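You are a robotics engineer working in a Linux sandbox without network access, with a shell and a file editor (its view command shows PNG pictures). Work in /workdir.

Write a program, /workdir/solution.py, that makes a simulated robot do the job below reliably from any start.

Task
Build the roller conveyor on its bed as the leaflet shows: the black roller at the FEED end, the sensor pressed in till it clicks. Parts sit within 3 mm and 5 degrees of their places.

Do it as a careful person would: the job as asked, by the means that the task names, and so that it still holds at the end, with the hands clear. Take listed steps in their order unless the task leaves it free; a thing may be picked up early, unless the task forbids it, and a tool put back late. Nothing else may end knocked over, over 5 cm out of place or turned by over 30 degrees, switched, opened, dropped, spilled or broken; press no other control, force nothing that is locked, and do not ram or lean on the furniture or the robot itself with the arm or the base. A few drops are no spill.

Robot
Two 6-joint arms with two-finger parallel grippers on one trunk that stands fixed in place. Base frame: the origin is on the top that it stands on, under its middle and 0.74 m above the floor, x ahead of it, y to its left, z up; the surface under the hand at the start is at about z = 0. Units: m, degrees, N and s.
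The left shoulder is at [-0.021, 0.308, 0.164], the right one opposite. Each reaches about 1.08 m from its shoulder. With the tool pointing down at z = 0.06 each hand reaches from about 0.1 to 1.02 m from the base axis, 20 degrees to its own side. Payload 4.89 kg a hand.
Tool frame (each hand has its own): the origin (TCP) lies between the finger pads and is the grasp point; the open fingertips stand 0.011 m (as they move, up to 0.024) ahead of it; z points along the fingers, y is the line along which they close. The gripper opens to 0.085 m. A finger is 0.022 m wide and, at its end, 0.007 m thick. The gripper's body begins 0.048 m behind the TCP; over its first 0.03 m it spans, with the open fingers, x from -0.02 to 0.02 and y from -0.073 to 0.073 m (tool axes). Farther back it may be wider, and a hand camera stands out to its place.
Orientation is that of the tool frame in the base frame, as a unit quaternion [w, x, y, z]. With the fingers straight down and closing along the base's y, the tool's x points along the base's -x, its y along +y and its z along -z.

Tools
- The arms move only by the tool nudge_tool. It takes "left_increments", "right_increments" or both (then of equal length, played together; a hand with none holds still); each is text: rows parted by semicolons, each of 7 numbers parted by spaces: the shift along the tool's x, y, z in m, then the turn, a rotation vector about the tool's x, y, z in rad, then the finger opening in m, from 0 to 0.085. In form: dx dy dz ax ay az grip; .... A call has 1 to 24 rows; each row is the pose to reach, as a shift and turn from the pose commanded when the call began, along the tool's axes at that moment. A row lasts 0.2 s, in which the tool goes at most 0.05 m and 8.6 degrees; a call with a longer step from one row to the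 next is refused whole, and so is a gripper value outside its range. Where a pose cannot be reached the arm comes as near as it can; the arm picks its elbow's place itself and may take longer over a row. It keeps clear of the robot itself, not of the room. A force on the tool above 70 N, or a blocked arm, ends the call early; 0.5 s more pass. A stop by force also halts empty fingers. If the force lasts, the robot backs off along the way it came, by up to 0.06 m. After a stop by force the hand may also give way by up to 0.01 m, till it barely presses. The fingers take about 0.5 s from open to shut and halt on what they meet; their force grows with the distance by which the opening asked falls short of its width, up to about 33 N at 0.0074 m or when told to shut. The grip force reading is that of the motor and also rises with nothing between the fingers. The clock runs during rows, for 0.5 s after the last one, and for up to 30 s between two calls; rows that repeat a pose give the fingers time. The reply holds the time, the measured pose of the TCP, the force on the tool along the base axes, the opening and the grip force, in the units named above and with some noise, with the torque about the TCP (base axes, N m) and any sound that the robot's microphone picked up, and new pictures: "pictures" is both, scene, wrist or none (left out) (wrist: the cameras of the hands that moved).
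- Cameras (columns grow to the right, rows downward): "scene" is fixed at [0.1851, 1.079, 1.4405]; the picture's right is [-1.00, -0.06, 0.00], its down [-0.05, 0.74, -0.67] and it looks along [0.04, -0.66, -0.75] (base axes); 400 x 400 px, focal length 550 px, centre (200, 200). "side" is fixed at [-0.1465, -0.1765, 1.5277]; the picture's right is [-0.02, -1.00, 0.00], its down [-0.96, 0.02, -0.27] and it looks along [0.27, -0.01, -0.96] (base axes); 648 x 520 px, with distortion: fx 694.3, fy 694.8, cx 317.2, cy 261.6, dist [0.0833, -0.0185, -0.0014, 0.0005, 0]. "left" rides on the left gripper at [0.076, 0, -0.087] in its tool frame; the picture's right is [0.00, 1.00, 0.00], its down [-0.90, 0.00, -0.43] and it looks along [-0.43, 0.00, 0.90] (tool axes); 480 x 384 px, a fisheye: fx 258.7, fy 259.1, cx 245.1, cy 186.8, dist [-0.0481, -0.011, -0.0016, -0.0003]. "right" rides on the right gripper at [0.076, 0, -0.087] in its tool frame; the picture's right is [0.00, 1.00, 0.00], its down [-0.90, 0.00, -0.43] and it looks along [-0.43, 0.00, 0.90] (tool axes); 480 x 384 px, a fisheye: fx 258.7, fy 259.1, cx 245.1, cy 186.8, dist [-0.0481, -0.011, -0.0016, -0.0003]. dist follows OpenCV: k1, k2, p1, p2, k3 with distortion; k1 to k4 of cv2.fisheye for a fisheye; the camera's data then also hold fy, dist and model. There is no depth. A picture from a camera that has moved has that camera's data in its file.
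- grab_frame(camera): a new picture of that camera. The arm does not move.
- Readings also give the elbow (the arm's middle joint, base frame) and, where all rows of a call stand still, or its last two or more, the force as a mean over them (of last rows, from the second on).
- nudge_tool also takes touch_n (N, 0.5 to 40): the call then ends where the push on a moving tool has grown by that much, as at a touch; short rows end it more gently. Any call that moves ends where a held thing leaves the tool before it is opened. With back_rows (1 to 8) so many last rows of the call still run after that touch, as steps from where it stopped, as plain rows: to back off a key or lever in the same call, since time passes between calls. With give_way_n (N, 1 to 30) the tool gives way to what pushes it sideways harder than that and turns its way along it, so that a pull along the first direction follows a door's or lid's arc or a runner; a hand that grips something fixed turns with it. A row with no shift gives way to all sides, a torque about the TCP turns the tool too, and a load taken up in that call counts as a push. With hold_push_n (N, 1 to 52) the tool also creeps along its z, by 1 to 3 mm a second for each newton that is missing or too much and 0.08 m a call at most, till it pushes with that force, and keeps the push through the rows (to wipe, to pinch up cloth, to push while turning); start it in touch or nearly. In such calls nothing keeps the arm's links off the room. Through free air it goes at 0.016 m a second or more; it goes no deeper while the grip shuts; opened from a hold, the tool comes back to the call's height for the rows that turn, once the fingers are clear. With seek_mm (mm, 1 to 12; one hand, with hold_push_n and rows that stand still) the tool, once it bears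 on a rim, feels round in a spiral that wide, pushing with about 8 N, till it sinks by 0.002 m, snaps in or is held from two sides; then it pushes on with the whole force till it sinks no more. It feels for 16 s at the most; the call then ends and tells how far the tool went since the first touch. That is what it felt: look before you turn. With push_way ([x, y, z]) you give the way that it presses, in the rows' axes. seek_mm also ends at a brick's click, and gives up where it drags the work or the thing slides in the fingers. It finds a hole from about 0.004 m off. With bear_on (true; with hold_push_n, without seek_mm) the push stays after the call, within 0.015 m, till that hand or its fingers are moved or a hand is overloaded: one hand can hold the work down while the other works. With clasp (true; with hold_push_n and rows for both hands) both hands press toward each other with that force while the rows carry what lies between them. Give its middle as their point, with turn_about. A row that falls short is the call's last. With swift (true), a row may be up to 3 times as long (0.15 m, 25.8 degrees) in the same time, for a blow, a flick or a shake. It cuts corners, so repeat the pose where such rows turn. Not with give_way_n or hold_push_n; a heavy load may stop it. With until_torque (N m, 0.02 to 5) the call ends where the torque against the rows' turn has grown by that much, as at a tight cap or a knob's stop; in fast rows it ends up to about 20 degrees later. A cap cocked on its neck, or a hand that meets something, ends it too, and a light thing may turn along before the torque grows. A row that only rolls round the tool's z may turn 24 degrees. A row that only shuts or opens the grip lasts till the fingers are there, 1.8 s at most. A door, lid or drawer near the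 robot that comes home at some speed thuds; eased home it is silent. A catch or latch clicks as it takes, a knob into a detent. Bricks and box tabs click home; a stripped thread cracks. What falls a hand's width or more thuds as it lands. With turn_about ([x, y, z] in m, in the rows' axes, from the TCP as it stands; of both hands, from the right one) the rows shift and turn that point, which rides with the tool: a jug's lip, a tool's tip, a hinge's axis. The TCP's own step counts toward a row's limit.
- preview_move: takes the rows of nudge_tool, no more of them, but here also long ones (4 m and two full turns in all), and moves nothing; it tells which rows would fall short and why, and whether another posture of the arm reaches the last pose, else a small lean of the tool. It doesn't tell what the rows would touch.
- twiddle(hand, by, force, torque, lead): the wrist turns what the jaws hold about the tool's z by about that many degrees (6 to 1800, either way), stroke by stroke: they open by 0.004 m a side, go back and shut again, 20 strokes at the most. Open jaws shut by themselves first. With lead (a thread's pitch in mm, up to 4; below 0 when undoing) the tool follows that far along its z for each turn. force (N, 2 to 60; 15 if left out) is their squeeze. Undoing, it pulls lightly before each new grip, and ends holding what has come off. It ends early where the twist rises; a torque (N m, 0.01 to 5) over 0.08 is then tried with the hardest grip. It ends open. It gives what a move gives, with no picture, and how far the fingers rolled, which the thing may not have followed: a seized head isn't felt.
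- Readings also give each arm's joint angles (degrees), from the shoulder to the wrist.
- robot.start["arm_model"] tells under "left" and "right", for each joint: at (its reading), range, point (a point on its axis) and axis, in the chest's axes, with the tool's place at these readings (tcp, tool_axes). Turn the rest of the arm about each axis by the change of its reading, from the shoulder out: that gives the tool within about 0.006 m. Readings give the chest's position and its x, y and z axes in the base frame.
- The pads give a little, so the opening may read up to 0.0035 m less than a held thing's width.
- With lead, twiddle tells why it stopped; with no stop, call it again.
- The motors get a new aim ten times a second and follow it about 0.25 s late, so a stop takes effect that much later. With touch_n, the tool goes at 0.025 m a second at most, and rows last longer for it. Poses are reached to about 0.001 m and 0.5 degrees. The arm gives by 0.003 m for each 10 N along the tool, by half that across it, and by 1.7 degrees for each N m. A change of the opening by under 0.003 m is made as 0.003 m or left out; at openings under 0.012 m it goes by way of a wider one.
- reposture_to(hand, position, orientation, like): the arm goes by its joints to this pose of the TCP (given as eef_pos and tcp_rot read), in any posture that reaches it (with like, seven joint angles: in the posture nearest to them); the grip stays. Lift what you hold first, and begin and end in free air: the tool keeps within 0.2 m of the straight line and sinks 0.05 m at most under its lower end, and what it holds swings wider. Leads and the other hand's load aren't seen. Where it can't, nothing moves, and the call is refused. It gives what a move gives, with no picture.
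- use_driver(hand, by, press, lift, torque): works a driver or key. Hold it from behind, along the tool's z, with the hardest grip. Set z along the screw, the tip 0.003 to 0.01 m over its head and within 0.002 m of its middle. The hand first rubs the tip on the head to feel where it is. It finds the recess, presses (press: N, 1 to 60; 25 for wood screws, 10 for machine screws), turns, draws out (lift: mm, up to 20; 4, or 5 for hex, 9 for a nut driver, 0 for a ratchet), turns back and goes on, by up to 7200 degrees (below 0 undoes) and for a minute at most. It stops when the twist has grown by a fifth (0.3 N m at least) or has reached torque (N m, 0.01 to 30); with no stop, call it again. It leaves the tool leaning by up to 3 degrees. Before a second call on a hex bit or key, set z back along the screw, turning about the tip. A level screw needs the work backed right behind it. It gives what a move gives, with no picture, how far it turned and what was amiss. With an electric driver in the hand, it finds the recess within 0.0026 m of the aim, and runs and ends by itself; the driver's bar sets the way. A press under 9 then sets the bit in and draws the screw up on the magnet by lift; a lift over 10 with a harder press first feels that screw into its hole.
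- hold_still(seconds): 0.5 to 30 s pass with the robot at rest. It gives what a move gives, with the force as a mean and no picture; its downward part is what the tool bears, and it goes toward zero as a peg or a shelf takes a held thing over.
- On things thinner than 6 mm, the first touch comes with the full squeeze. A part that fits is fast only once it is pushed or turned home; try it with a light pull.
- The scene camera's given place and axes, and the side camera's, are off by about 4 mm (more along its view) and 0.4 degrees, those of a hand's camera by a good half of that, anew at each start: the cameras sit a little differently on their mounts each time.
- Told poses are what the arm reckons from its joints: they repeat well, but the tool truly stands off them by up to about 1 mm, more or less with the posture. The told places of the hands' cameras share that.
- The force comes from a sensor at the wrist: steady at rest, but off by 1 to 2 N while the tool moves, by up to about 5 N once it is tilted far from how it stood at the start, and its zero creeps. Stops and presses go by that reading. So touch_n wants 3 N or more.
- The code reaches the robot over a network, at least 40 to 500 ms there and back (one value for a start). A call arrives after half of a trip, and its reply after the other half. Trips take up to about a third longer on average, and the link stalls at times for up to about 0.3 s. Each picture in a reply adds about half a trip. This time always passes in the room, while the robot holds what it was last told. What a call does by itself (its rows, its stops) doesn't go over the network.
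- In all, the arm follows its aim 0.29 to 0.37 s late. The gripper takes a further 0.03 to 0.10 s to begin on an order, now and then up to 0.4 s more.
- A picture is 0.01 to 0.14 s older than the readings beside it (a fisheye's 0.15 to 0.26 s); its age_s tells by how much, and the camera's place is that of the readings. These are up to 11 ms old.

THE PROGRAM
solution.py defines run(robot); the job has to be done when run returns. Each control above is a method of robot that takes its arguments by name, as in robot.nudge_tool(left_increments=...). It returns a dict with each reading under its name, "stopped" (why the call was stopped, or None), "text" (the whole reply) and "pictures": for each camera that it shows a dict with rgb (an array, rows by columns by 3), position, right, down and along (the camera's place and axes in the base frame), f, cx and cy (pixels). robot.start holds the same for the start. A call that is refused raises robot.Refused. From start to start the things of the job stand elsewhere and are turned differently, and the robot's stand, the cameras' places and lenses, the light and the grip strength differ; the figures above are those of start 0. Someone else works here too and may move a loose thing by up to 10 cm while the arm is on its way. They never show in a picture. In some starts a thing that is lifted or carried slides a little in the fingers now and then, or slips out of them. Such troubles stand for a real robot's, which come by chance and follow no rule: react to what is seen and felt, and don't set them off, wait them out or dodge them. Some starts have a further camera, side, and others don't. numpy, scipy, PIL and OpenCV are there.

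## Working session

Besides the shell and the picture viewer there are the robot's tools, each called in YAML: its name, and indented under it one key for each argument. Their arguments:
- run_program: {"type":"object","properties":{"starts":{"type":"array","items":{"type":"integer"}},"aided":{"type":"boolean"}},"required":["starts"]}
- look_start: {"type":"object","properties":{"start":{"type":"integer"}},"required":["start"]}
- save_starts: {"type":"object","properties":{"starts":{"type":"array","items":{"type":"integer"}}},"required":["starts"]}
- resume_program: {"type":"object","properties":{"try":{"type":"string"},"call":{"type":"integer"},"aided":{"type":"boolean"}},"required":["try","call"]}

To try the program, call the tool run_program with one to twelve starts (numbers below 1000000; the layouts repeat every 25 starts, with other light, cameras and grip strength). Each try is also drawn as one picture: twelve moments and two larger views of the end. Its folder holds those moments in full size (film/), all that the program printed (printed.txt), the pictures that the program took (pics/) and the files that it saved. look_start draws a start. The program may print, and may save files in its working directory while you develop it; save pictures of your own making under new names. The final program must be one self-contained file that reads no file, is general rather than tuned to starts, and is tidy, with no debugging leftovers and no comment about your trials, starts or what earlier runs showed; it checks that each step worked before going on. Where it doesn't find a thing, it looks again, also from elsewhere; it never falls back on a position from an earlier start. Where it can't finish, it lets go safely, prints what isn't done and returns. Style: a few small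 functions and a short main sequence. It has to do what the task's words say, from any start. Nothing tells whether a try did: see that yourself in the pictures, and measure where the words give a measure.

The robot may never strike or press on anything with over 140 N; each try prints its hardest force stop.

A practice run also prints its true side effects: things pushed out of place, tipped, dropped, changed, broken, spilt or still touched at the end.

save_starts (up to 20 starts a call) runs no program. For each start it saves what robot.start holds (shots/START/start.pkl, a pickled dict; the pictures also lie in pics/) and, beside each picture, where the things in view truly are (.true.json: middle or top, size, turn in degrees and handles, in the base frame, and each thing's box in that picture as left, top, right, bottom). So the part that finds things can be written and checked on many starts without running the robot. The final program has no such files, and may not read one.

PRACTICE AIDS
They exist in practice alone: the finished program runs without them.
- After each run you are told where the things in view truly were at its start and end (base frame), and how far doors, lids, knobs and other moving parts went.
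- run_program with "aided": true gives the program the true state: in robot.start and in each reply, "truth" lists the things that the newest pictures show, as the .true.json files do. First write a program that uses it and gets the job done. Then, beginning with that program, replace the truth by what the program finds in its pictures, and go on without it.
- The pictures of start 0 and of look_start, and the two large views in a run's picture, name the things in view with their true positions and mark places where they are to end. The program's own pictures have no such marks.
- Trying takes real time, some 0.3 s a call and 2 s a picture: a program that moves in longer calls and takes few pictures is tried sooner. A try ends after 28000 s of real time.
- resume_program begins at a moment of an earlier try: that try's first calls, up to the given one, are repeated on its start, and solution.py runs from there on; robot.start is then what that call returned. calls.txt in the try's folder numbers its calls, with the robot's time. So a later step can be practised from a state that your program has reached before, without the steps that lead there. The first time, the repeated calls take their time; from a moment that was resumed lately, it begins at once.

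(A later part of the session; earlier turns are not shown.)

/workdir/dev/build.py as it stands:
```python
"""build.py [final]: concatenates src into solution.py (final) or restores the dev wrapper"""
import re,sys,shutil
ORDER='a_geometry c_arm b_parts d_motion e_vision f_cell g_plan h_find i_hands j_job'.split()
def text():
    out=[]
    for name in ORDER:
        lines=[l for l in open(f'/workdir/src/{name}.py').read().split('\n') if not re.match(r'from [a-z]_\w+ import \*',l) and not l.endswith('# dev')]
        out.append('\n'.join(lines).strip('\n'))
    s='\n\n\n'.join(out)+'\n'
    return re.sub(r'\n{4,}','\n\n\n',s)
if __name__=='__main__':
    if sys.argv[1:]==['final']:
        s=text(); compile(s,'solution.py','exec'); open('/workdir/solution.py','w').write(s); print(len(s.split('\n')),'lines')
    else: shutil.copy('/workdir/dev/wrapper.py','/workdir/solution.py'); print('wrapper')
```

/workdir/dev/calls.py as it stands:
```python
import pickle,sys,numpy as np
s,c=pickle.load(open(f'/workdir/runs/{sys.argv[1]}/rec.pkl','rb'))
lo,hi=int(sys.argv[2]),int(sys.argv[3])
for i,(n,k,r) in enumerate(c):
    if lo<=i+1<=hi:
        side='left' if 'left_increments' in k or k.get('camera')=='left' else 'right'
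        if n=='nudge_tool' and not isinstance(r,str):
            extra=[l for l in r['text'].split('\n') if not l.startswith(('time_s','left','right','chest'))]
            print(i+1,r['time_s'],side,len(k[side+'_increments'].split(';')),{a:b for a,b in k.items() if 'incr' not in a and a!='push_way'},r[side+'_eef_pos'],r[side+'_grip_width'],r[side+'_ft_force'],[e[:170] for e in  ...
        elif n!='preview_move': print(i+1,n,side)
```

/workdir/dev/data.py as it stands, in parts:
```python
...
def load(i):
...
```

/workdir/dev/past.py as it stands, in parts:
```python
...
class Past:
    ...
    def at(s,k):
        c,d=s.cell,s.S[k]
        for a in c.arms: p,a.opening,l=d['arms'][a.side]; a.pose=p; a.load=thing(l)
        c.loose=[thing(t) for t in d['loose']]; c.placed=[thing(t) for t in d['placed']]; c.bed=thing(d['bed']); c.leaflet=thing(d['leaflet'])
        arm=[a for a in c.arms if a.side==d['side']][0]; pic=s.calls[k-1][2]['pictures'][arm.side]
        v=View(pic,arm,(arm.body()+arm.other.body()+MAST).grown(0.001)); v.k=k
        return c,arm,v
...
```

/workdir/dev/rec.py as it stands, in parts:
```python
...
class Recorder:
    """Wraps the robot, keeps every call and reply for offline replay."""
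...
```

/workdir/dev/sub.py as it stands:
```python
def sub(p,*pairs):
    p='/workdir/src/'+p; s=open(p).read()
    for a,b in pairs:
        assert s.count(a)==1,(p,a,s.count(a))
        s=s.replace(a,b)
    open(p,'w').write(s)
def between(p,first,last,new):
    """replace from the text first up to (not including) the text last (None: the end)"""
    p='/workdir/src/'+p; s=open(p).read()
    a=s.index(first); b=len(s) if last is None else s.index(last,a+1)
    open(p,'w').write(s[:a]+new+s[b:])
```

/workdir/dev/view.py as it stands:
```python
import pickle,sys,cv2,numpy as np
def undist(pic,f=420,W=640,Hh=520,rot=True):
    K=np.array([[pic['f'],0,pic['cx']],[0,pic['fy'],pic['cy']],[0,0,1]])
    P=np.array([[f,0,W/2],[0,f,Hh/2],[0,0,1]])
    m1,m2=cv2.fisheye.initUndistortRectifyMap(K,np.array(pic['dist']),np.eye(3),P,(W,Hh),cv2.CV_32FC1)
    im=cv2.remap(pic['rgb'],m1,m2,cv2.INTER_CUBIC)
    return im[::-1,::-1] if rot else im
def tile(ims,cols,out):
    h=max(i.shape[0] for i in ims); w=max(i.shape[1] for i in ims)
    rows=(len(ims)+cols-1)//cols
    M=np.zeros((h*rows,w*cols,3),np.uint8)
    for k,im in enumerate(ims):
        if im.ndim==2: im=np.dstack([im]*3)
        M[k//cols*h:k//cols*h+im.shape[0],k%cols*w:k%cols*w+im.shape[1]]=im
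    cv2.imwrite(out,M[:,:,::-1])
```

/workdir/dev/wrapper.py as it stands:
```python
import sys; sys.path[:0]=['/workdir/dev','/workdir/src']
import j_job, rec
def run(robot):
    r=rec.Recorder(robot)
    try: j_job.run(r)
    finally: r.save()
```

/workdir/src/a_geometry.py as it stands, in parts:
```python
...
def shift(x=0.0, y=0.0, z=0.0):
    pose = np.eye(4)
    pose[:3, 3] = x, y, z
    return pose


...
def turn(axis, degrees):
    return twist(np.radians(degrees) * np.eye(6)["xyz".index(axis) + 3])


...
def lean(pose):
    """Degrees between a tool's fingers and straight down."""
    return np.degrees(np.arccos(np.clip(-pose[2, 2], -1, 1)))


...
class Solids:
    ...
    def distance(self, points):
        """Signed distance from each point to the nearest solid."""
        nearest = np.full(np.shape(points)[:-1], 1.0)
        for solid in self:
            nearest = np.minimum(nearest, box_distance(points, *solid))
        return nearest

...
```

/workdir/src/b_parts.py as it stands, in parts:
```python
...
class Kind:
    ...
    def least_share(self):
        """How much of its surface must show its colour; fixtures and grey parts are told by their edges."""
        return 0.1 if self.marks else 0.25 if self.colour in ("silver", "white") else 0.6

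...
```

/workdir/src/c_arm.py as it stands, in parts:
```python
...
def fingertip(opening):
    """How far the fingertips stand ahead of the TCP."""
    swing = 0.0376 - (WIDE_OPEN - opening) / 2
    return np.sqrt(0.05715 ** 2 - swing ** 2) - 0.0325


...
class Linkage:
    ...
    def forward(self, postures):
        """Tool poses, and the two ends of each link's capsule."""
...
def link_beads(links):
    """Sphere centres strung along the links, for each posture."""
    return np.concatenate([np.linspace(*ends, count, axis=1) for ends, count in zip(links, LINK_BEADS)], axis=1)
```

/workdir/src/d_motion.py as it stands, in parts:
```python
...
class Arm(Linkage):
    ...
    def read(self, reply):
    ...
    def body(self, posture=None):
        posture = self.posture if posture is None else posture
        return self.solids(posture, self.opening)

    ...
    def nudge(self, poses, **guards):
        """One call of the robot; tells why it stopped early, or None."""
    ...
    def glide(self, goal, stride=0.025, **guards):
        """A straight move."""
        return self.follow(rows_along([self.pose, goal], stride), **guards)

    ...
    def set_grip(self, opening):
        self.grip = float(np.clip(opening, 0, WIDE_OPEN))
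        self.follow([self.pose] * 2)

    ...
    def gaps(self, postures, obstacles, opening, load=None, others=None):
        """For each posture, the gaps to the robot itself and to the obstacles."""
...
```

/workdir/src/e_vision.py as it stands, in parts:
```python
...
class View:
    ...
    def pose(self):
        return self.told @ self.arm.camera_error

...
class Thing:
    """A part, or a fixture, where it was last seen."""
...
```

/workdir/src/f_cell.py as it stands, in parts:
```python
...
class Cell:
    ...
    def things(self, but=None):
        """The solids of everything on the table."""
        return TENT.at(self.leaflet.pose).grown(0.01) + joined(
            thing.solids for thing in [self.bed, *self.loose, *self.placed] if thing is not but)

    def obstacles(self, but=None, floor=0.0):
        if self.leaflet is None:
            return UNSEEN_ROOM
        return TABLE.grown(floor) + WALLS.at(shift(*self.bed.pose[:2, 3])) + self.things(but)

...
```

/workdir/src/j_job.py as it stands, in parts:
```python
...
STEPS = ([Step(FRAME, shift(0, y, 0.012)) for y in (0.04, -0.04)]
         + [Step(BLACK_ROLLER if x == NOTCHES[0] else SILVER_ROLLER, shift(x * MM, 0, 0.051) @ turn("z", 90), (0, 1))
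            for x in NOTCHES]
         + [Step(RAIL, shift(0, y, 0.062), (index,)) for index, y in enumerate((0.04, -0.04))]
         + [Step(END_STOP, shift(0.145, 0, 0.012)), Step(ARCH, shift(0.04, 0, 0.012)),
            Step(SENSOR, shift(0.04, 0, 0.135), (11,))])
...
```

View /workdir/dev/v.png

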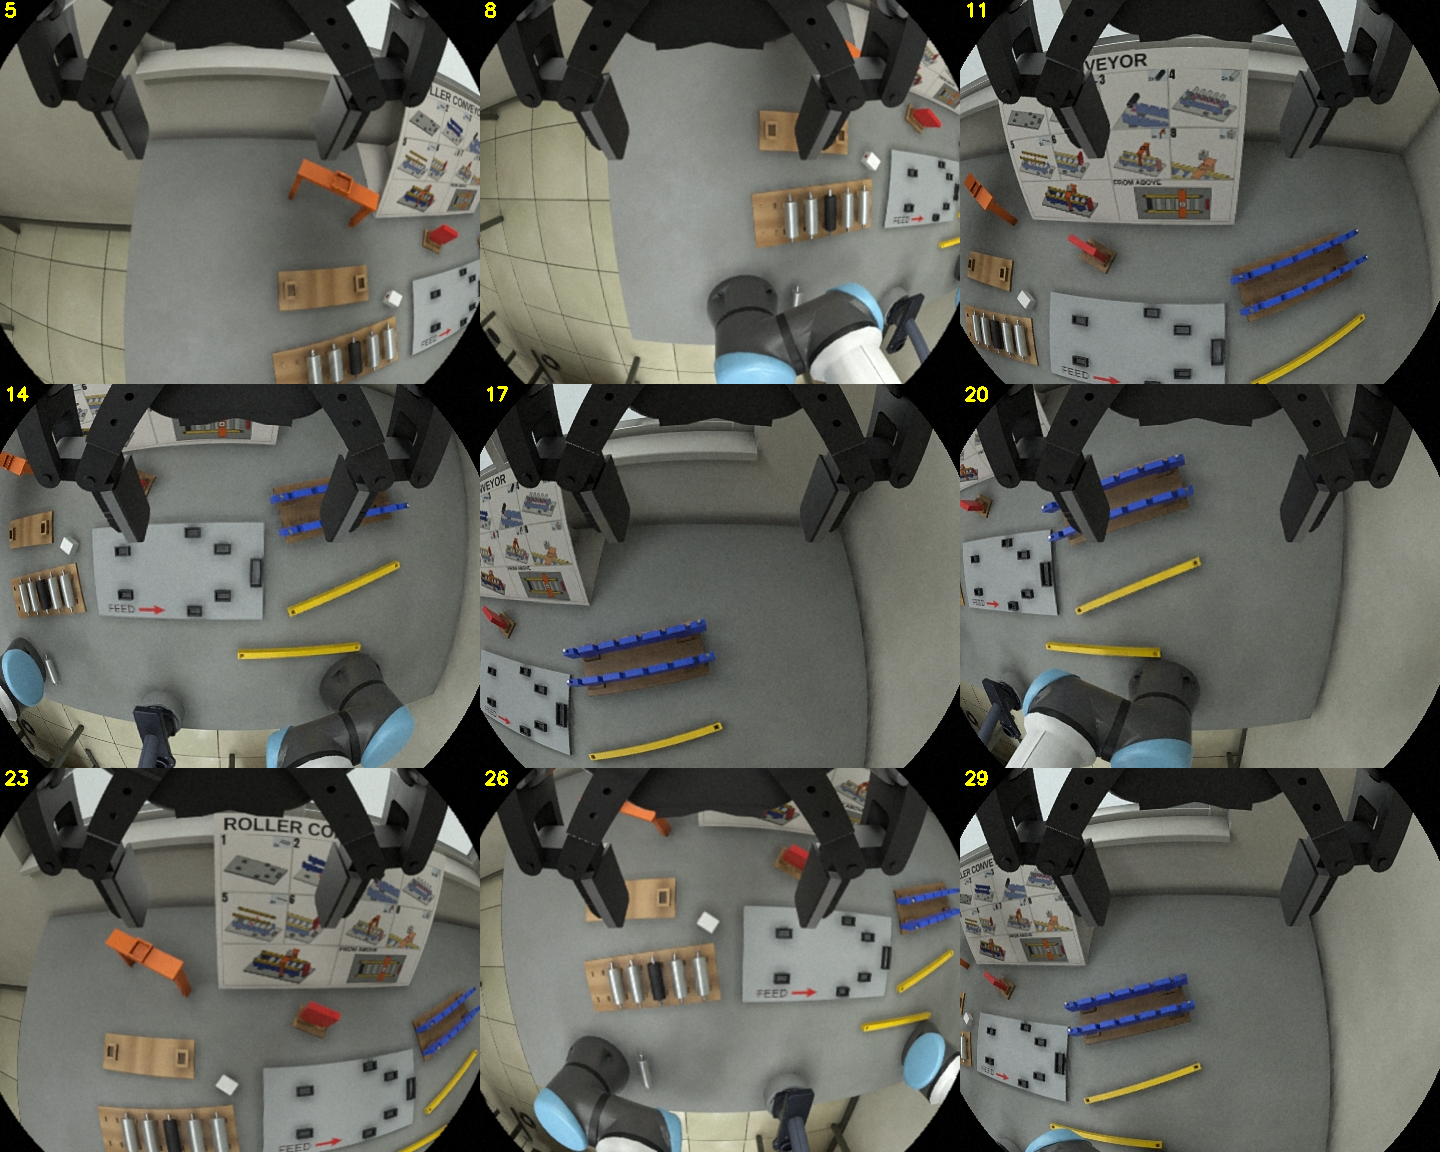

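```bash
cd /workdir/dev; python - <<'EOF'
from sub import *
sub('b_parts.py',('return 0.1 if self.marks','return 0.0 if self.marks'))
EOF
python calls.py 017_start0 410 440; echo; python calls.py 017_start2 392 412; tail -5 ../runs/017_start0/calls.txt; tail -25 ../runs/017_start2/printed.txt
```

```text
410 699.5 left 14 {} [0.3089, -0.2733, 0.1846] 0.0241 [-1.1, 5.3, 1.6] []
411 grab_frame left
412 701.6 left 5 {} [0.3099, -0.2702, 0.1863] 0.0241 [0.1, 4.8, 1.5] []
413 704.8 left 13 {'touch_n': 6} [0.3098, -0.27, 0.1531] 0.0241 [-0.5, 5.1, 2.0] []
414 706.6 left 12 {'touch_n': 6} [0.3099, -0.2704, 0.1494] 0.0241 [-0.2, 5.4, 3.3] ["stopped in row 6 (left hand): the force on the tool changed by as much as was asked; the commanded pose now lies on the row's line, as far along as the tool got"]
415 707.8 left 3 {'hold_push_n': 10} [0.3093, -0.2698, 0.1495] 0.0241 [-0.9, 5.4, 10.4] []
416 714.5 left 3 {'hold_push_n': 32, 'seek_mm': 4} [0.3108, -0.2729, 0.1444] 0.0241 [-1.0, 5.4, 4.5] ['the left tool went since the first touch: [0.0014, -0.003, -0.0052]', 'stopped in row 3 (left hand): it sank and bears again, or is held from two sides; the commanded pose is now the measured one']
417 716.1 left 4 {} [0.3109, -0.2728, 0.144] 0.0459 [-0.6, 5.2, 2.4] []
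418 718.4 left 8 {} [0.3112, -0.229, 0.1543] 0.0459 [-1.3, 4.6, 2.7] []
419 grab_frame left
421 722.3 left 15 {} [0.6123, 0.036, 0.3316] 0.0459 [-0.3, 4.0, -0.1] []
422 725.8 left 14 {} [0.4594, 0.4024, 0.422] 0.0459 [0.1, -0.4, 0.1] []

392 734.9 left 8 {} [0.3753, -0.0245, 0.0532] 0.024 [1.1, -1.1, -2.0] []
393 grab_frame left
395 739.4 left 15 {} [0.3994, -0.1848, 0.1534] 0.024 [1.6, 0.6, -1.0] []
396 743.2 left 15 {} [0.3103, -0.2732, 0.185] 0.024 [2.0, 0.5, -0.5] []
397 grab_frame left
398 745.4 left 5 {} [0.3117, -0.2729, 0.1848] 0.024 [2.1, 0.9, -0.7] []
399 748.8 left 13 {'touch_n': 6} [0.3115, -0.2725, 0.1523] 0.024 [1.9, 0.5, -0.1] []
400 750.6 left 12 {'touch_n': 6} [0.3114, -0.2723, 0.1493] 0.024 [2.3, 0.2, 0.8] ["stopped in row 6 (left hand): the force on the tool changed by as much as was asked; the commanded pose now lies on the row's line, as far along as the tool got"]
401 752.0 left 3 {'hold_push_n': 10} [0.3114, -0.2719, 0.1492] 0.024 [1.9, 1.1, 10.0] []
402 757.3 left 3 {'hold_push_n': 32, 'seek_mm': 4} [0.3098, -0.2747, 0.1418] 0.024 [2.3, 1.1, -0.8] ['the left tool went since the first touch: [-0.0016, -0.003, -0.0073]', 'the left forearm leant on something, up to 75 N', 'hardest press of base, trunk or arm so far: 74 N', 'stopped in row 3 (left hand): it sank and bears again, or is held from two sides; the commanded pose is now the measured one']
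403 759.1 left 4 {} [0.3099, -0.2745, 0.1421] 0.0461 [2.2, 1.1, 0.2] ['the left forearm leant on something, up to 13 N', 'hardest press of base, trunk or arm so far: 74 N']
404 761.5 left 8 {} [0.3095, -0.2301, 0.1461] 0.0461 [1.5, 0.3, -0.3] ['the left forearm leant on something, up to 12 N', 'hardest press of base, trunk or arm so far: 74 N']
405 grab_frame left
407 765.9 left 15 {} [0.6285, 0.0091, 0.3322] 0.0461 [0.8, 0.4, -0.8] ['hardest press of base, trunk or arm so far: 74 N']
408 769.6 left 15 {} [0.46, 0.4034, 0.4198] 0.0461 [1.5, -1.1, -1.2] ['hardest press of base, trunk or arm so far: 74 N']
418 718.4 s nudge_tool
419 718.5 s grab_frame
420 718.7 s preview_move
421 722.3 s nudge_tool
422 725.8 s nudge_tool
    grip 0.032 [0.1, -0.0, -0.7, -0.3, 0.2, 0.3] [ 0.5 -0.9  3.1]
      #367    in hand [0.0, 0.3, 1.0, -0.0, -0.2, -0.1] support 0.90 best 0.90
      #370    in hand [-0.2, 0.1, -0.1, 0.0, 0.4, -0.0] support 0.82 best 0.89
    bed [0.0, -0.1, 0.4, -0.0, 0.1, 0.0] 0.86
    lowered [ 0.6 -0.6 -0.1] [0.6 0.  0.4]
      #376    placed [-0.1, -0.5, 0.2, 0.0, -0.0, -0.0] support 0.87
sensor
      #379      #382    look sensor [ 0.372 -0.031  0.011] 0.12 2 [([0.3726, -0.0303, 0.011], 0.99)]
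    lookalikes [0.99, 0.45, 0.74]
    dot [np.float32(0.9945149)]
  left lean 15/75 0.046 0.046 0.3 [-0.016  0.     0.006]
      #388    hover [-0.6, 0.1, 0.3, 0.3, 0.4, -0.2] support 0.98
    confirm sensor support 0.99 share 0.59
    down [-0.4, 0.1, -0.4, -0.1, 0.1, 0.2] [ 0.9 -0.5 -1.2]
    grip 0.024 [-0.4, 0.1, -0.4, -0.1, 0.1, 0.2] [ 1.  -0.5 -1.3]
      #393    in hand [-1.2, -0.0, 0.7, -0.0, -0.6, 0.0] support 0.97 best 0.97
      #397    in hand [-1.0, 0.0, 0.9, 0.0, 0.5, -0.0] support 1.00 best 1.00
    bed [0.0, 0.0, 0.0, 0.0, 0.0, 0.0] 0.00
    support sensor arch [-0.6, -1.0, 1.2, -0.1, 0.0, 0.0] 0.95
    lowered [-0.3  0.6  9.3] [2.3 0.2 0.8]
    pressed [-0.3  1.   9.2] [ 1.9  1.1 10. ]
    STOP left stopped in row 3 (left hand): it sank and bears again, or is held from two sides; the commanded pose is now the measured one [ 0.3098 -0.2747  0.1418] 0.024
    sought [-1.9 -1.8  1.8] [ 2.3  1.1 -0.8]
      #405    placed [-0.8, -1.1, 1.1, -0.0, 0.0, 0.0] support 0.74
ALL DONE
```

```bash
cd /workdir/dev; cat > t15.py <<'EOF'
from past import *
np.set_printoptions(precision=3,suppress=True)
P=Past(sys.argv[1]); c,arm,v=P.at(int(sys.argv[2]))
for k in sys.argv[3:]:
    r=P.calls[int(k)-1][2]; arm.read(r)
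    print(k,np.degrees(arm.posture).round(),r[arm.side+'_joint angles'],r[arm.side+'_elbow'])
    tools,links=arm.forward(arm.posture); print(links[:,:,0].reshape(-1,6))
    print(arm.gaps([arm.posture],c.obstacles(),arm.opening))
    beads=link_beads(links)[0]; R=np.repeat(LINK_RADII,LINK_BEADS)
    for name,s in ('mast',MAST),('other',arm.other.body()),('things',c.things()),('table',TABLE):
        d=s.distance(beads)-R; print(name,d.min().round(3),d.argmin(),beads[d.argmin()])
print(c.bed.pose[:3,3])
EOF
python t15.py 017_start2 397 402; python t15.py 017_start0 411 416;  ls ../runs/017_start2/film
```

```text
402 [-46.  51. 106. -81.  43.  -6.] [46.3, 51.2, 0.0, 105.7, 238.2, 46.9, -5.8] [0.284, 0.176, 0.43]
[[ 0.06   0.42   0.064  0.06   0.42   0.184]
 [ 0.032  0.394  0.164 -0.054  0.311  0.164]
 [-0.04   0.325  0.164  0.175  0.099  0.415]
 [ 0.269  0.162  0.43   0.182  0.079  0.43 ]
 [ 0.284  0.176  0.43   0.39   0.065  0.07 ]
 [ 0.404  0.078  0.07   0.303 -0.018  0.07 ]
 [ 0.297 -0.022  0.06   0.31  -0.035  0.179]
 [ 0.309 -0.014  0.171  0.309 -0.153  0.155]]
(array([0.04]), array([-0.009]))
mast 0.158 15 [0.093 0.186 0.318]
other 0.133 54 [ 0.309 -0.153  0.155]
things 0.044 44 [ 0.297 -0.022  0.06 ]
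table 0.004 0 [0.06  0.42  0.064]
[ 0.31  -0.25  -0.002]
416 [-46.  46. 109. -72.  43. -13.] [46.2, 46.0, 0.0, 108.6, 226.4, 47.3, -12.9] [0.267, 0.1939, 0.459]
[[ 0.06   0.42   0.064  0.06   0.42   0.184]
 [ 0.032  0.394  0.164 -0.054  0.311  0.164]
 [-0.04   0.324  0.164  0.159  0.117  0.442]
 [ 0.252  0.181  0.459  0.165  0.098  0.459]
 [ 0.266  0.194  0.459  0.383  0.073  0.105]
 [ 0.397  0.087  0.105  0.296 -0.01   0.105]
 [ 0.289 -0.013  0.096  0.315 -0.04   0.21 ]
 [ 0.313 -0.018  0.205  0.312 -0.154  0.173]]
(array([0.04]), array([0.]))
mast 0.163 15 [0.083 0.197 0.335]
other 0.135 54 [ 0.312 -0.154  0.173]
things 0.036 39 [0.397 0.087 0.105]
table 0.004 0 [0.06  0.42  0.064]
[ 0.31  -0.25   0.001]
00_0s.png
01_27s.png
02_72s.png
03_107s.png
04_138s.png
05_196s.png
06_248s.png
07_343s.png
08_425s.png
09_522s.png
10_721s.png
11_770s.png
```

View /workdir/runs/017_start2/film.png

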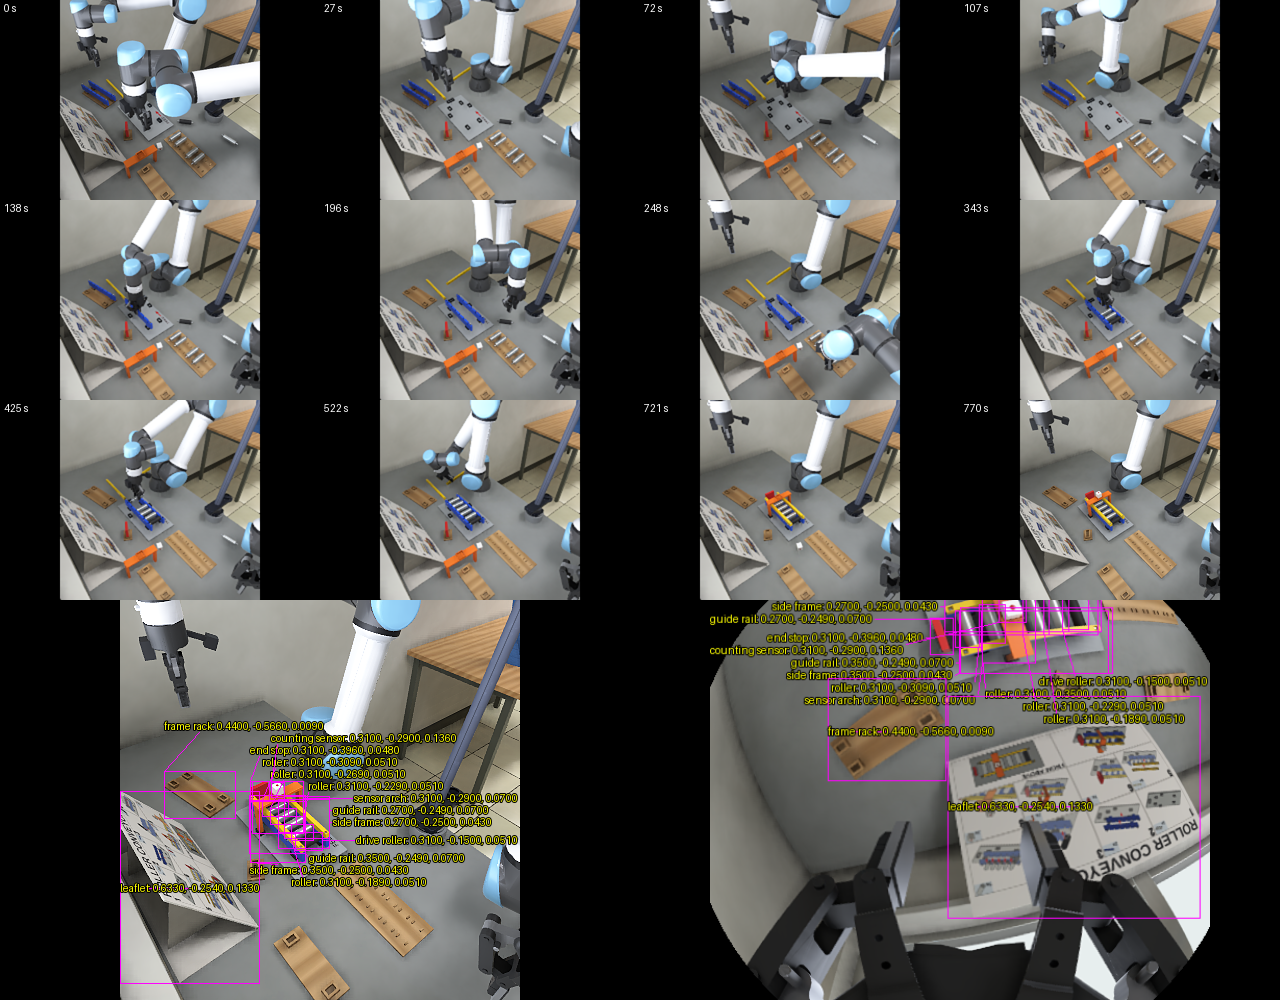

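```bash
cd /workdir/dev; cat > t16.py <<'EOF'
from past import *
np.set_printoptions(precision=3,suppress=True)
P=Past(sys.argv[1]); c,arm,v=P.at(int(sys.argv[2]))
for k in range(int(sys.argv[2])+1,int(sys.argv[3])):
    r=P.calls[k-1][2]
    if P.calls[k-1][0]=='nudge_tool':
        arm.read(r); print(k,round(lean(arm.pose),1),np.degrees(arm.posture).round(1),arm.pose[:3,3],arm.force,arm.torque)
EOF
python t16.py 017_start2 393 406; python t16.py 017_start0 411 419; python - <<'EOF'
import pickle
s,c=pickle.load(open('/workdir/runs/017_start2/rec.pkl','rb'))
print(c[401][2]['text']); print(c[401][2].keys()); print(c[401][1])
EOF
cat truth.py | head -30
```

```text
395 43.8 [-39.6  23.8 112.2 -34.9  28.5  45.5] [ 0.399 -0.185  0.153] [ 1.6  0.6 -1. ] [-0.13  0.13 -0.2 ]
396 74.3 [-46.6  39.2 109.8 -68.8  41.6 -14.4] [ 0.31  -0.273  0.185] [ 2.   0.5 -0.5] [-0.03  0.04 -0.31]
398 74.7 [-46.4  39.6 109.6 -69.2  42.  -13.7] [ 0.312 -0.273  0.185] [ 2.1  0.9 -0.7] [-0.08  0.04 -0.32]
399 75.1 [-46.3  43.8 109.3 -69.7  42.1 -13.8] [ 0.311 -0.273  0.152] [ 1.9  0.5 -0.1] [ 0.01  0.01 -0.28]
400 75.2 [-46.4  44.3 109.3 -70.   41.9 -13.8] [ 0.311 -0.272  0.149] [2.3 0.2 0.8] [ 0.04  0.04 -0.34]
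401 75.1 [-46.5  44.2 109.4 -70.   41.5 -13.6] [ 0.311 -0.272  0.149] [ 1.9  1.1 10. ] [-0.04 -0.07 -0.25]
402 83.6 [-46.3  51.2 105.7 -81.3  43.1  -5.8] [ 0.31  -0.275  0.142] [ 2.3  1.1 -0.8] [ 0.07 -0.01 -0.38]
403 83.8 [-46.3  51.2 105.7 -81.4  43.1  -5.8] [ 0.31  -0.275  0.142] [2.2 1.1 0.2] [ 0.04 -0.02 -0.34]
404 83.7 [-42.5  48.5 112.8 -80.8  46.7  -6.6] [ 0.309 -0.23   0.146] [ 1.5  0.3 -0.3] [-0.03 -0.05 -0.25]
412 74.3 [-46.5  38.8 110.4 -68.9  41.4 -14.8] [ 0.31  -0.27   0.186] [0.1 4.8 1.5] [ 0.01 -0.02 -0.03]
413 74.3 [-46.4  43.  110.1 -68.8  41.5 -14.4] [ 0.31  -0.27   0.153] [-0.5  5.1  2. ] [ 0.06 -0.04  0.06]
414 74.4 [-46.5  43.5 110.  -68.9  41.4 -14.3] [ 0.31  -0.27   0.149] [-0.2  5.4  3.3] [ 0.07 -0.06  0.04]
415 74.6 [-46.4  43.6 110.1 -69.2  41.6 -14.3] [ 0.309 -0.27   0.149] [-0.9  5.4 10.4] [ 0.05 -0.01  0.13]
416 76.7 [-46.2  46.  108.6 -71.7  42.7 -12.9] [ 0.311 -0.273  0.144] [-1.   5.4  4.5] [0.03 0.   0.03]
417 76.7 [-46.2  46.1 108.6 -71.8  42.7 -12.9] [ 0.311 -0.273  0.144] [-0.6  5.2  2.4] [ 0.11 -0.04  0.07]
418 76.7 [-42.5  42.2 115.8 -70.5  46.3 -14.6] [ 0.311 -0.229  0.154] [-1.3  4.6  2.7] [ 0.17 -0.06  0.15]
time_s: 757.3
left_eef_pos: [0.3098, -0.2747, 0.1418]
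left_tcp_rot: [0.472, 0.525, 0.529, -0.471]
left_ft_force: [2.3, 1.1, -0.8]
left_mean force: [1.86, 0.72, 13.45]
left_wrist_torque: [0.07, -0.01, -0.38]
left_grip_width: 0.024
left_finger_force: 28.6
left_joint angles: [46.3, 51.2, 0.0, 105.7, 238.2, 46.9, -5.8]
left_elbow: [0.284, 0.176, 0.43]
right_eef_pos: [0.4594, -0.4036, 0.42]
right_tcp_rot: [0.0, 0.15, 0.989, 0.001]
right_ft_force: [0.6, -0.2, -0.3]
right_mean force: [0.7, -0.01, -0.09]
right_wrist_torque: [0.03, 0.1, 0.0]
right_grip_width: 0.0544
right_finger_force: 0.0
right_joint angles: [-17.3, -14.4, 0.0, 91.7, 77.3, 89.9, 0.0]
right_elbow: [-0.039, -0.3821, 0.5761]
left joints allow a turn about the tool's z of: [170.0, -180.0]
the left tool went since the first touch: [-0.0016, -0.003, -0.0073]
the left forearm leant on something, up to 75 N
chest position: [-0.0001, -0.0, 0.164]
chest axes: [[1.0, -0.0001, 0.0001], [0.0001, 1.0, 0.0], [-0.0001, 0.0, 1.0]]
hardest press of base, trunk or arm so far: 74 N
stopped in row 3 (left hand): it sank and bears again, or is held from two sides; the commanded pose is now the measured one
dict_keys(['stopped', 'text', 'time_s', 'left_eef_pos', 'left_tcp_rot', 'left_ft_force', 'left_mean force', 'left_wrist_torque', 'left_grip_width', 'left_finger_force', 'left_joint angles', 'left_elbow', 'right_eef_pos', 'right_tcp_rot', 'right_ft_force', 'right_mean force', 'right_wrist_torque', 'right_grip_width', 'right_finger_force', 'right_joint angles', 'right_elbow', "left joints allow a turn about the tool's z of", 'the left tool went since the first touch', 'the left forearm leant on something, up to 75 N', 'chest position', 'chest axes', 'hardest press of base, trunk or arm so far', 'stopped in row 3 (left hand)', 'pictures'])
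{'left_increments': '0.00000 0.00000 0.00000 0.00000 0.00000 0.00000 0.00000;0.00000 0.00000 0.00000 0.00000 0.00000 0.00000 0.00000;0.00000 0.00000 0.00000 0.00000 0.00000 0.00000 0.00000', 'hold_push_n': 32, 'push_way': [0.9664539345441162, 0.00034405195184472603, 0.256839782807204], 'seek_mm': 4}
import json,glob
def truth(i):
    out=[]
    for f in sorted(glob.glob(f'shots/{i}/pics/*.true.json')):
        for t in json.load(open(f))['things']:
            if not any(o['name']==t['name'] and o['centre']==t['centre'] for o in out): out.append(t)
    return out
if __name__=='__main__':
    names=set()
    for i in range(25):
        for t in truth(i): names.add(t['name'])
    print(names)
    for n in ['sensor arch','counting sensor','end stop','leaflet','frame rack']:
        print(n)
        for i in range(25):
            for t in truth(i):
                if t['name']==n: print(' ',i,*t['centre'],'yaw',t['yaw'],'tilt',t['tilt'],*t['foot_top_z'], {k:v for k,v in t.items() if k not in('name','centre','yaw','tilt','foot_top_z','box','size')} or '')
```

```bash
cd /workdir; cat > dev/resume.py <<'EOF'
"""cell_from(robot, run, k, call): the Cell as it was at snap k of a run, with the arms as the resumed robot has them"""
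from past import *
import rec
def cell_from(robot,run,k,call):
    P=Past(run); c,arm,v=P.at(k); r=rec.Recorder(robot); r.start=P.start
    c.robot=r
    for a in c.arms: a.robot=r
    last=[x[2] for x in P.calls[:call] if x[0]=='nudge_tool'][-1]
    for a in c.arms:
        a.read(last)
        g=[x[1][a.side+'_increments'] for x in P.calls[:call] if x[0]=='nudge_tool' and a.side+'_increments' in x[1]][-1]
        a.grip=float(g.split()[-1])
    return c,r
EOF
cat > solution.py <<'EOF'
import sys; sys.path[:0]=['/workdir/dev','/workdir/src']
from resume import *
def extra(arm): return [l[:150] for l in arm.text.split('\n') if not l.startswith(('time_s','left','right','chest'))]
def run(robot):
    cell,r=cell_from(robot,'017_start0',419,422)
    seat=STEPS[-1].seat(cell); cell.placed.append(Thing(SENSOR,seat))
    arm=cell.arms[1]
    arm.set_grip(0)
    top=shift(*seat[:3,3])@shift(z=0.015)@turn('y',180)@shift(z=-fingertip(0))
    print(cell.go(arm,shift(z=0.02)@top))
    arm.glide(shift(z=-0.004)@top,stride=0.003,touch_n=5); print((arm.pose[:3,3]-top[:3,3])*1000,arm.force,extra(arm))
    for f in 10,15,20,25,30,35,40,48:
        arm.nudge([arm.pose]*8,hold_push_n=f); print(f,(arm.pose[:3,3]-top[:3,3])*1000,arm.force,lean(arm.pose),extra(arm))
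    arm.glide(shift(z=0.03)@top,stride=0.005); print(extra(arm))
    arm.glide(shift(z=-0.004)@top,stride=0.003,touch_n=5); print((arm.pose[:3,3]-top[:3,3])*1000,arm.force,extra(arm))
    arm.glide(shift(z=0.08)@top)
EOF
```

```text
(no output)
```

resume_program:
  try: "017_start0"
  call: 422

```text
start 0: the program ran to its end; ended at 759 s after 15 calls; force stops 0; side effects: none; picture: runs/018_start0/film.png
truly, at the start (base frame, m): side frame middle [0.405, -0.608, 0.039], turned -99.0 degrees; guide rail middle [0.046, -0.587, 0.008], turned -51.0 degrees; side frame middle [0.459, -0.616, 0.039], turned -99.0 degrees; guide rail middle [0.305, -0.56, 0.008], turned -91.0 degrees; drive roller middle [0.232, 0.045, 0.018], turned -87.0 degrees; roller middle [0.234, 0.006, 0.018], turned -87.0 degrees; roller middle [0.236, -0.034, 0.018], turned -87.0 degrees; roller middle [0.295, 0.286, 0.012], turned -31.0 degrees; roller middle [0.147, 0.126, 0.015], turned 103.0 degrees; roller middle [0.23, 0.085, 0.018], turned -87.0 degrees; sensor arch middle [0.38, 0.229, 0.062], turned 12.0 degrees; end stop middle [0.454, -0.132, 0.044], turned -34.0 degrees; counting sensor middle [0.367, -0.03, 0.012], turned 36.0 degrees; leaflet middle [0.618, -0.165, 0.133], turned -88.0 degrees; slotted block middle [0.454, -0.132, 0.009], turned -34.0 degrees; frame rack middle [0.432, -0.612, 0.009], turned -99.0 degrees
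truly, at the end (base frame, m): side frame middle [0.35, -0.25, 0.043], turned 90.0 degrees; guide rail middle [0.35, -0.25, 0.07], turned 90.0 degrees; side frame middle [0.27, -0.25, 0.043], turned 90.0 degrees; guide rail middle [0.27, -0.251, 0.07], turned 90.0 degrees; drive roller middle [0.309, -0.15, 0.051], turned -90.0 degrees; roller middle [0.31, -0.27, 0.051], turned -90.0 degrees; roller middle [0.31, -0.19, 0.051], turned -90.0 degrees; roller middle [0.31, -0.31, 0.051], turned -90.0 degrees; roller middle [0.31, -0.35, 0.051], turned 90.0 degrees; roller middle [0.31, -0.23, 0.051], turned -90.0 degrees; sensor arch middle [0.31, -0.29, 0.07], turned -90.0 degrees; end stop middle [0.31, -0.396, 0.048], turned -90.0 degrees; counting sensor middle [0.31, -0.29, 0.135], turned 91.0 degrees; conveyor bed middle [0.31, -0.25, 0.012], turned -90.0 degrees; slotted block middle [0.454, -0.132, 0.009], turned -34.0 degrees; leaflet middle [0.618, -0.165, 0.133], turned -88.0 degrees
True
[ 0.75434798 -0.02538539 -0.43097977] [-0.4  0.   1.4] ["stopped in row 11 (right hand): the force on the tool changed by as much as was asked; the commanded pose now lies on the row's line, as far along as "]
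10 [ 1.05434798  0.07461461 -0.63097977] [-2.3 -0.1  8.8] 0.16205682886479675 []
15 [ 1.25434798  0.07461461 -0.73097977] [-3.2 -0.1 14.2] 0.25623408856867746 []
    SOUND ['heard: snap']
20 [ 0.95434798  0.47461461 -1.73097977] [-5.3 -0.1 22.1] 0.11459152083185899 ['heard: snap']
25 [ 1.25434798  0.57461461 -1.73097977] [-5.2 -0.5 24.5] 0.22918281246968042 []
30 [ 1.25434798  0.67461461 -1.83097977] [-3.8 -0.3 29.8] 0.25623408856867746 []
35 [ 1.35434798  0.17461461 -1.83097977] [-5.5  0.2 34.8] 0.16205682886479675 []
40 [ 1.35434798  0.47461461 -1.83097977] [-6.1 -0.1 37.7] 0.16205682886479675 []
48 [ 1.35434798  0.67461461 -1.93097977] [-8.6 -0.3 48.4] 0.25623408856867746 []
[]
[-0.34565202 -0.32538539 -1.73097977] [ 0.1 -0.3  0.9] ["stopped in row 9 (right hand): the force on the tool changed by as much as was asked; the commanded pose now lies on the row's line, as far along as t"]
```

```bash
cd /workdir; for r in 017_start0 017_start2; do grep -E "^[a-z]|in hand|lowered|sought|support [a-z]|bed \[" runs/$r/printed.txt | sed -E 's/ +#[0-9]+//g; s/support ([0-9.]+) best ([0-9.]+)/\1/; s/^ +//; s/, / /g' | tr '\n' '|' | sed -E 's/\|(side frame|black|silver|guide|end|sensor)/\n\1/g' | cut -c1-420; echo; done
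```

```text
side frame|in hand [-0.5 0.1 -0.9 0.0 0.6 -0.1] 0.87|in hand [0.1 0.1 0.1 0.0 0.0 0.1] 0.91|bed [-0.1 -0.1 0.5 0.0 -0.1 -0.1] 0.79|lowered [0.6 0.2 0.8] [0.  0.3 0.9]
side frame|in hand [-0.2 0.1 -0.3 0.0 0.6 0.1] 0.84|in hand [0.0 0.0 -0.9 0.0 -0.2 0.0] 0.97|bed [-0.3 -0.1 -0.2 -0.0 -0.1 0.0] 0.80|lowered [ 0.1 -0.1  1. ] [0.  0.  0.3]
black roller|in hand [-0.2 0.2 -0.1 -0.0 -0.1 0.1] 0.89|in hand [-0.0 -0.0 0.0 0.0 -0.2 -0.1] 0.83|bed [0.2 0.6 0.1 -0.0 0.0 -0.0] 0.82|support side frame [0.3 0.1 0.0 0.0 0.0 -0.0] 0.88|support side frame [-0.2 -0.3 -0.1 -0.0 -0.0 -0.0] 0.92|lowered [-0.1  0.3  0.2] [-0.3  0.1  0.9]
silver roller|in hand [-0.6 0.2 -0.9 -0.0 0.5 0.2] 0.81|in hand [-0.1 -0.0 0.6 0.0 0.2 0.1] 0.70|bed [-0.0 -0.2 -0.1 -0.0 0.1 0.1] 0.82|support side frame [-0.2 -0.0 -0.0 0.0 0.0 0.0] 0.91|support side frame [0.1 -0.0 -0.0 0.0 -0.0 -0.0] 0.87|lowered [0.6 0.2 0.1] [-0.3  0.4  1.2]
silver roller|in hand [-0.4 0.2 -0.7 -0.0 -0.0 0.2] 0.74|in hand [0.6 0.1 -1.7 -0.0 0.3 0.0] 0.82|bed [-0.2 0.4 -0.1 -0.0 0.1 -0.0] 0.80|support side frame [0.1 -0.1 0.1 0.0 0.0 0.0] 0.89|support side frame [0.2 0.0 -0.1 0.0 -0.0 0.0] 0.87|lowered [0.  0.1 0.8] [ 0.2 -0.3  2.1]
silver roller|in hand [-0.0 0.2 -0.9 -0.0 0.3 0.2] 0.81|in hand [0.0 -0.0 -0.0 0.0 0.1 -0.1] 0.81|bed [-0.3 -0.0 0.0 -0.0 0.0 0.1] 0.79|support side frame [-0.0 -0.2 0.1 0.0 0.0 0.0] 0.87|support side frame [-0.1 0.0 0.1 0.0 -0.0 0.0] 0.88|lowered [ 0.2 -0.5  0.7] [ 0.4 -0.3  0.9]
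silver roller|in hand [-0.7 0.2 0.7 -0.0 -0.3 0.1] 0.64|in hand [0.1 0.2 0.1 -0.0 0.3 0.1] 0.76|bed [-0.1 -0.0 0.0 -0.0 0.0 -0.1] 0.85|support side frame [-0.0 0.2 0.1 0.0 0.0 -0.0] 0.88|support side frame [0.2 -0.1 0.0 -0.0 -0.0 0.0] 0.88|lowered [ 0.5 -0.2 -0.5] [-0.7 -0.3  0.8]
silver roller|in hand [0.2 0.2 -0.5 -0.0 -0.0 0.3] 0.82|in hand [0.1 0.1 -0.1 -0.0 -0.0 0.1] 0.76|bed [0.1 -0.4 0.1 -0.0 0.0 0.1] 0.80|support side frame [-0.2 0.0 0.0 0.0 0.0 -0.0] 0.88|support side frame [-0.1 0.0 0.2 -0.0 -0.0 0.0] 0.87|lowered [-0.   0.1  0.5] [-0.6  0.1  1.5]
guide rail|in hand [-0.1 0.2 -0.0 0.0 -0.1 -0.0] 0.95|in hand [-0.2 0.1 -0.5 0.0 -0.1 -0.1] 0.98|bed [0.1 -0.1 -0.1 0.0 -0.1 0.0] 0.78|support side frame [0.0 0.0 0.0 0.0 0.0 0.0] 0.00|lowered [-0.1  0.1  1.9] [0.  1.8 1.5]
guide rail
guide rail|in hand [-0.0 0.1 -0.1 -0.0 0.2 0.1] 1.00|in hand [-0.0 0.0 -0.2 0.0 0.2 0.0] 0.96|bed [0.9 0.1 -0.0 0.0 -0.0 -0.1] 0.70|support side frame [0.0 0.0 -0.0 0.0 0.0 0.0] 0.00|lowered [ 0.5 -0.1 -0.5] [-0.5 -0.3  0.2]
end stop|in hand [-1.5 0.2 -0.4 -0.0 0.0 0.1] 1.00|in hand [0.0 -0.1 -0.2 -0.0 0.0 -0.1] 1.00|bed [-0.9 0.4 0.2 -0.0 -0.0 0.0] 0.78|lowered [ 0.2 -0.8 -0.1] [-0.3 -1.8  0.7]
sensor arch|in hand [-0.5 -0.1 1.5 -0.0 0.0 0.1] 0.90|in hand [-0.3 0.1 -0.0 -0.0 0.3 0.1] 0.87|bed [0.0 -0.4 -0.1 -0.0 -0.0 0.0] 0.79|lowered [ 0.4  0.1 -0.8] [ 0.5 -0.1  4.7]
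sensor|in hand [-0.6 -0.0 -0.2 -0.0 -0.0 0.0] 0.95|in hand [-1.2 0.0 2.1 0.0 -0.5 -0.0] 0.88|bed [0.0 0.0 -0.0 0.0 0.0 0.0] 0.00|support sensor arch [-0.7 -0.4 0.8 0.1 0.0 -0.0] 0.84|lowered [0.3 0.1 8.6] [-0.2  5.4  3.3]|sought [ 1.2 -2.4  3.6] [-1.   5.4  4.5]|

side frame|in hand [-0.7 0.2 -0.1 0.0 0.2 0.1] 0.93|in hand [-0.1 0.1 0.0 0.0 0.0 0.0] 1.00|bed [0.3 -1.5 0.1 0.1 -0.1 -0.1] 0.81|lowered [0.3 0.2 1.5] [ 0.8 -0.5  0.5]
side frame|in hand [0.1 0.3 1.7 0.0 2.7 0.2] 0.88|in hand [-0.0 0.1 0.4 0.0 -0.1 -0.0] 0.94|bed [-0.5 0.3 0.2 0.0 -0.0 0.0] 0.83|lowered [-0.  -0.9  2.7] [-0.3 -4.3 -2.4]
black roller|in hand [-1.4 0.3 0.8 -0.0 0.4 0.4] 0.79|in hand [-0.1 -0.0 0.1 0.0 0.2 -0.0] 0.82|bed [0.6 0.2 0.3 -0.0 -0.0 -0.0] 0.81|support side frame [0.3 -0.0 -0.1 0.0 0.0 0.0] 0.92|support side frame [-0.2 0.4 0.0 0.0 -0.0 0.1] 0.90|lowered [-0.2 -0.3 -1.2] [ 1.  -0.1  1.4]
silver roller|in hand [-0.7 0.3 0.9 -0.0 -0.4 0.2] 0.68|in hand [0.1 0.0 -0.1 -0.0 -0.5 -0.0] 0.75|bed [-0.1 0.1 -0.0 0.0 0.0 0.0] 0.81|support side frame [0.1 0.1 -0.0 0.0 0.0 0.0] 0.87|support side frame [0.6 -0.1 0.1 -0.0 -0.0 0.0] 0.83|lowered [ 0.4  0.4 -0.9] [-0.3 -0.6  4.8]
silver roller|in hand [-0.3 0.2 -0.9 -0.0 0.3 0.3] 0.70|in hand [-0.0 0.1 0.1 -0.0 0.2 0.0] 0.65|bed [0.1 -0.1 -0.2 0.0 0.0 -0.0] 0.80|support side frame [-0.1 0.0 -0.1 0.0 0.0 0.0] 0.89|support side frame [-0.2 0.1 -0.0 0.0 -0.0 -0.0] 0.86|lowered [ 0.6 -0.   1.2] [ 1.  -1.1  0. ]
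silver roller|in hand [-0.4 0.2 0.7 -0.0 0.1 0.2] 0.69|in hand [-0.1 0.2 -0.0 -0.0 0.1 0.1] 0.61|bed [-0.4 0.2 -0.2 0.0 0.0 0.0] 0.78|support side frame [-0.0 -0.1 0.1 0.0 -0.0 0.0] 0.91|support side frame [0.1 -0.1 0.1 -0.0 -0.0 0.0] 0.86|lowered [-0.  -0.2 -0.4] [1.5 0.3 1.1]
silver roller|in hand [-0.8 0.1 0.5 -0.0 -0.2 -0.1] 0.70|in hand [0.0 0.4 0.0 -0.0 -0.2 0.3] 0.73|bed [-0.3 -0.2 -0.1 -0.0 -0.0 0.1] 0.76|support side frame [0.0 -0.1 0.0 0.0 -0.0 0.0] 0.92|support side frame [0.2 0.1 -0.1 -0.0 0.0 0.0] 0.86|lowered [ 0.5  0.3 -0.9] [ 0.9 -0.1  0.1]
silver roller|in hand [-1.1 0.2 1.8 -0.0 -0.4 0.0] 0.59|in hand [0.6 0.4 -1.4 -0.0 -0.3 0.2] 0.69|bed [-0.3 0.6 0.2 0.0 0.1 0.0] 0.75|support side frame [-0.1 -0.2 0.0 0.0 0.0 0.0] 0.91|support side frame [-0.0 -0.2 -0.0 0.0 0.0 0.0] 0.82|lowered [ 0.1 -0.1 -0.4] [ 0.5 -0.4  0.2]
guide rail|in hand [0.0 0.2 0.0 -0.1 0.1 0.2] 0.91|in hand [0.1 0.0 0.0 -0.0 0.1 0.0] 0.91|bed [1.2 -0.6 0.1 0.1 -0.1 -0.1] 0.89|support side frame [0.0 0.0 0.0 0.0 0.0 0.0] 0.00|lowered [-0.1  0.2  1.9] [ 0.5 -1.7  2. ]
guide rail|in hand [-0.0 0.2 -0.1 -0.0 0.2 0.1] 1.00|in hand [-0.0 0.1 -0.1 -0.0 0.1 0.0] 1.00|bed [1.0 -0.5 -0.9 -0.1 0.0 -0.1] 0.76|support side frame [0.0 0.0 -0.0 0.0 0.0 0.0] 0.00|lowered [ 0.1  1.  11.5] [-0.1  0.9 -0.1]|sought [-0.3  3.4  0.6] [ 1.2 -3.4  6.4]
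end stop|in hand [-1.5 0.2 1.0 0.0 0.0 0.2] 1.00|in hand [0.2 0.2 -0.0 -0.0 -0.0 0.1] 1.00|bed [-1.7 0.6 -0.1 0.0 0.0 0.1] 0.72|lowered [ 0.4 -0.3  0.6] [ 1.1 -0.6  0.6]
sensor arch|in hand [0.0 0.3 1.0 -0.0 -0.2 -0.1] 0.90|in hand [-0.2 0.1 -0.1 0.0 0.4 -0.0] 0.82|bed [0.0 -0.1 0.4 -0.0 0.1 0.0] 0.86|lowered [ 0.6 -0.6 -0.1] [0.6 0.  0.4]
sensor|in hand [-1.2 -0.0 0.7 -0.0 -0.6 0.0] 0.97|in hand [-1.0 0.0 0.9 0.0 0.5 -0.0] 1.00|bed [0.0 0.0 0.0 0.0 0.0 0.0] 0.00|support sensor arch [-0.6 -1.0 1.2 -0.1 0.0 0.0] 0.95|lowered [-0.3  0.6  9.3] [2.3 0.2 0.8]|sought [-1.9 -1.8  1.8] [ 2.3  1.1 -0.8]|
```

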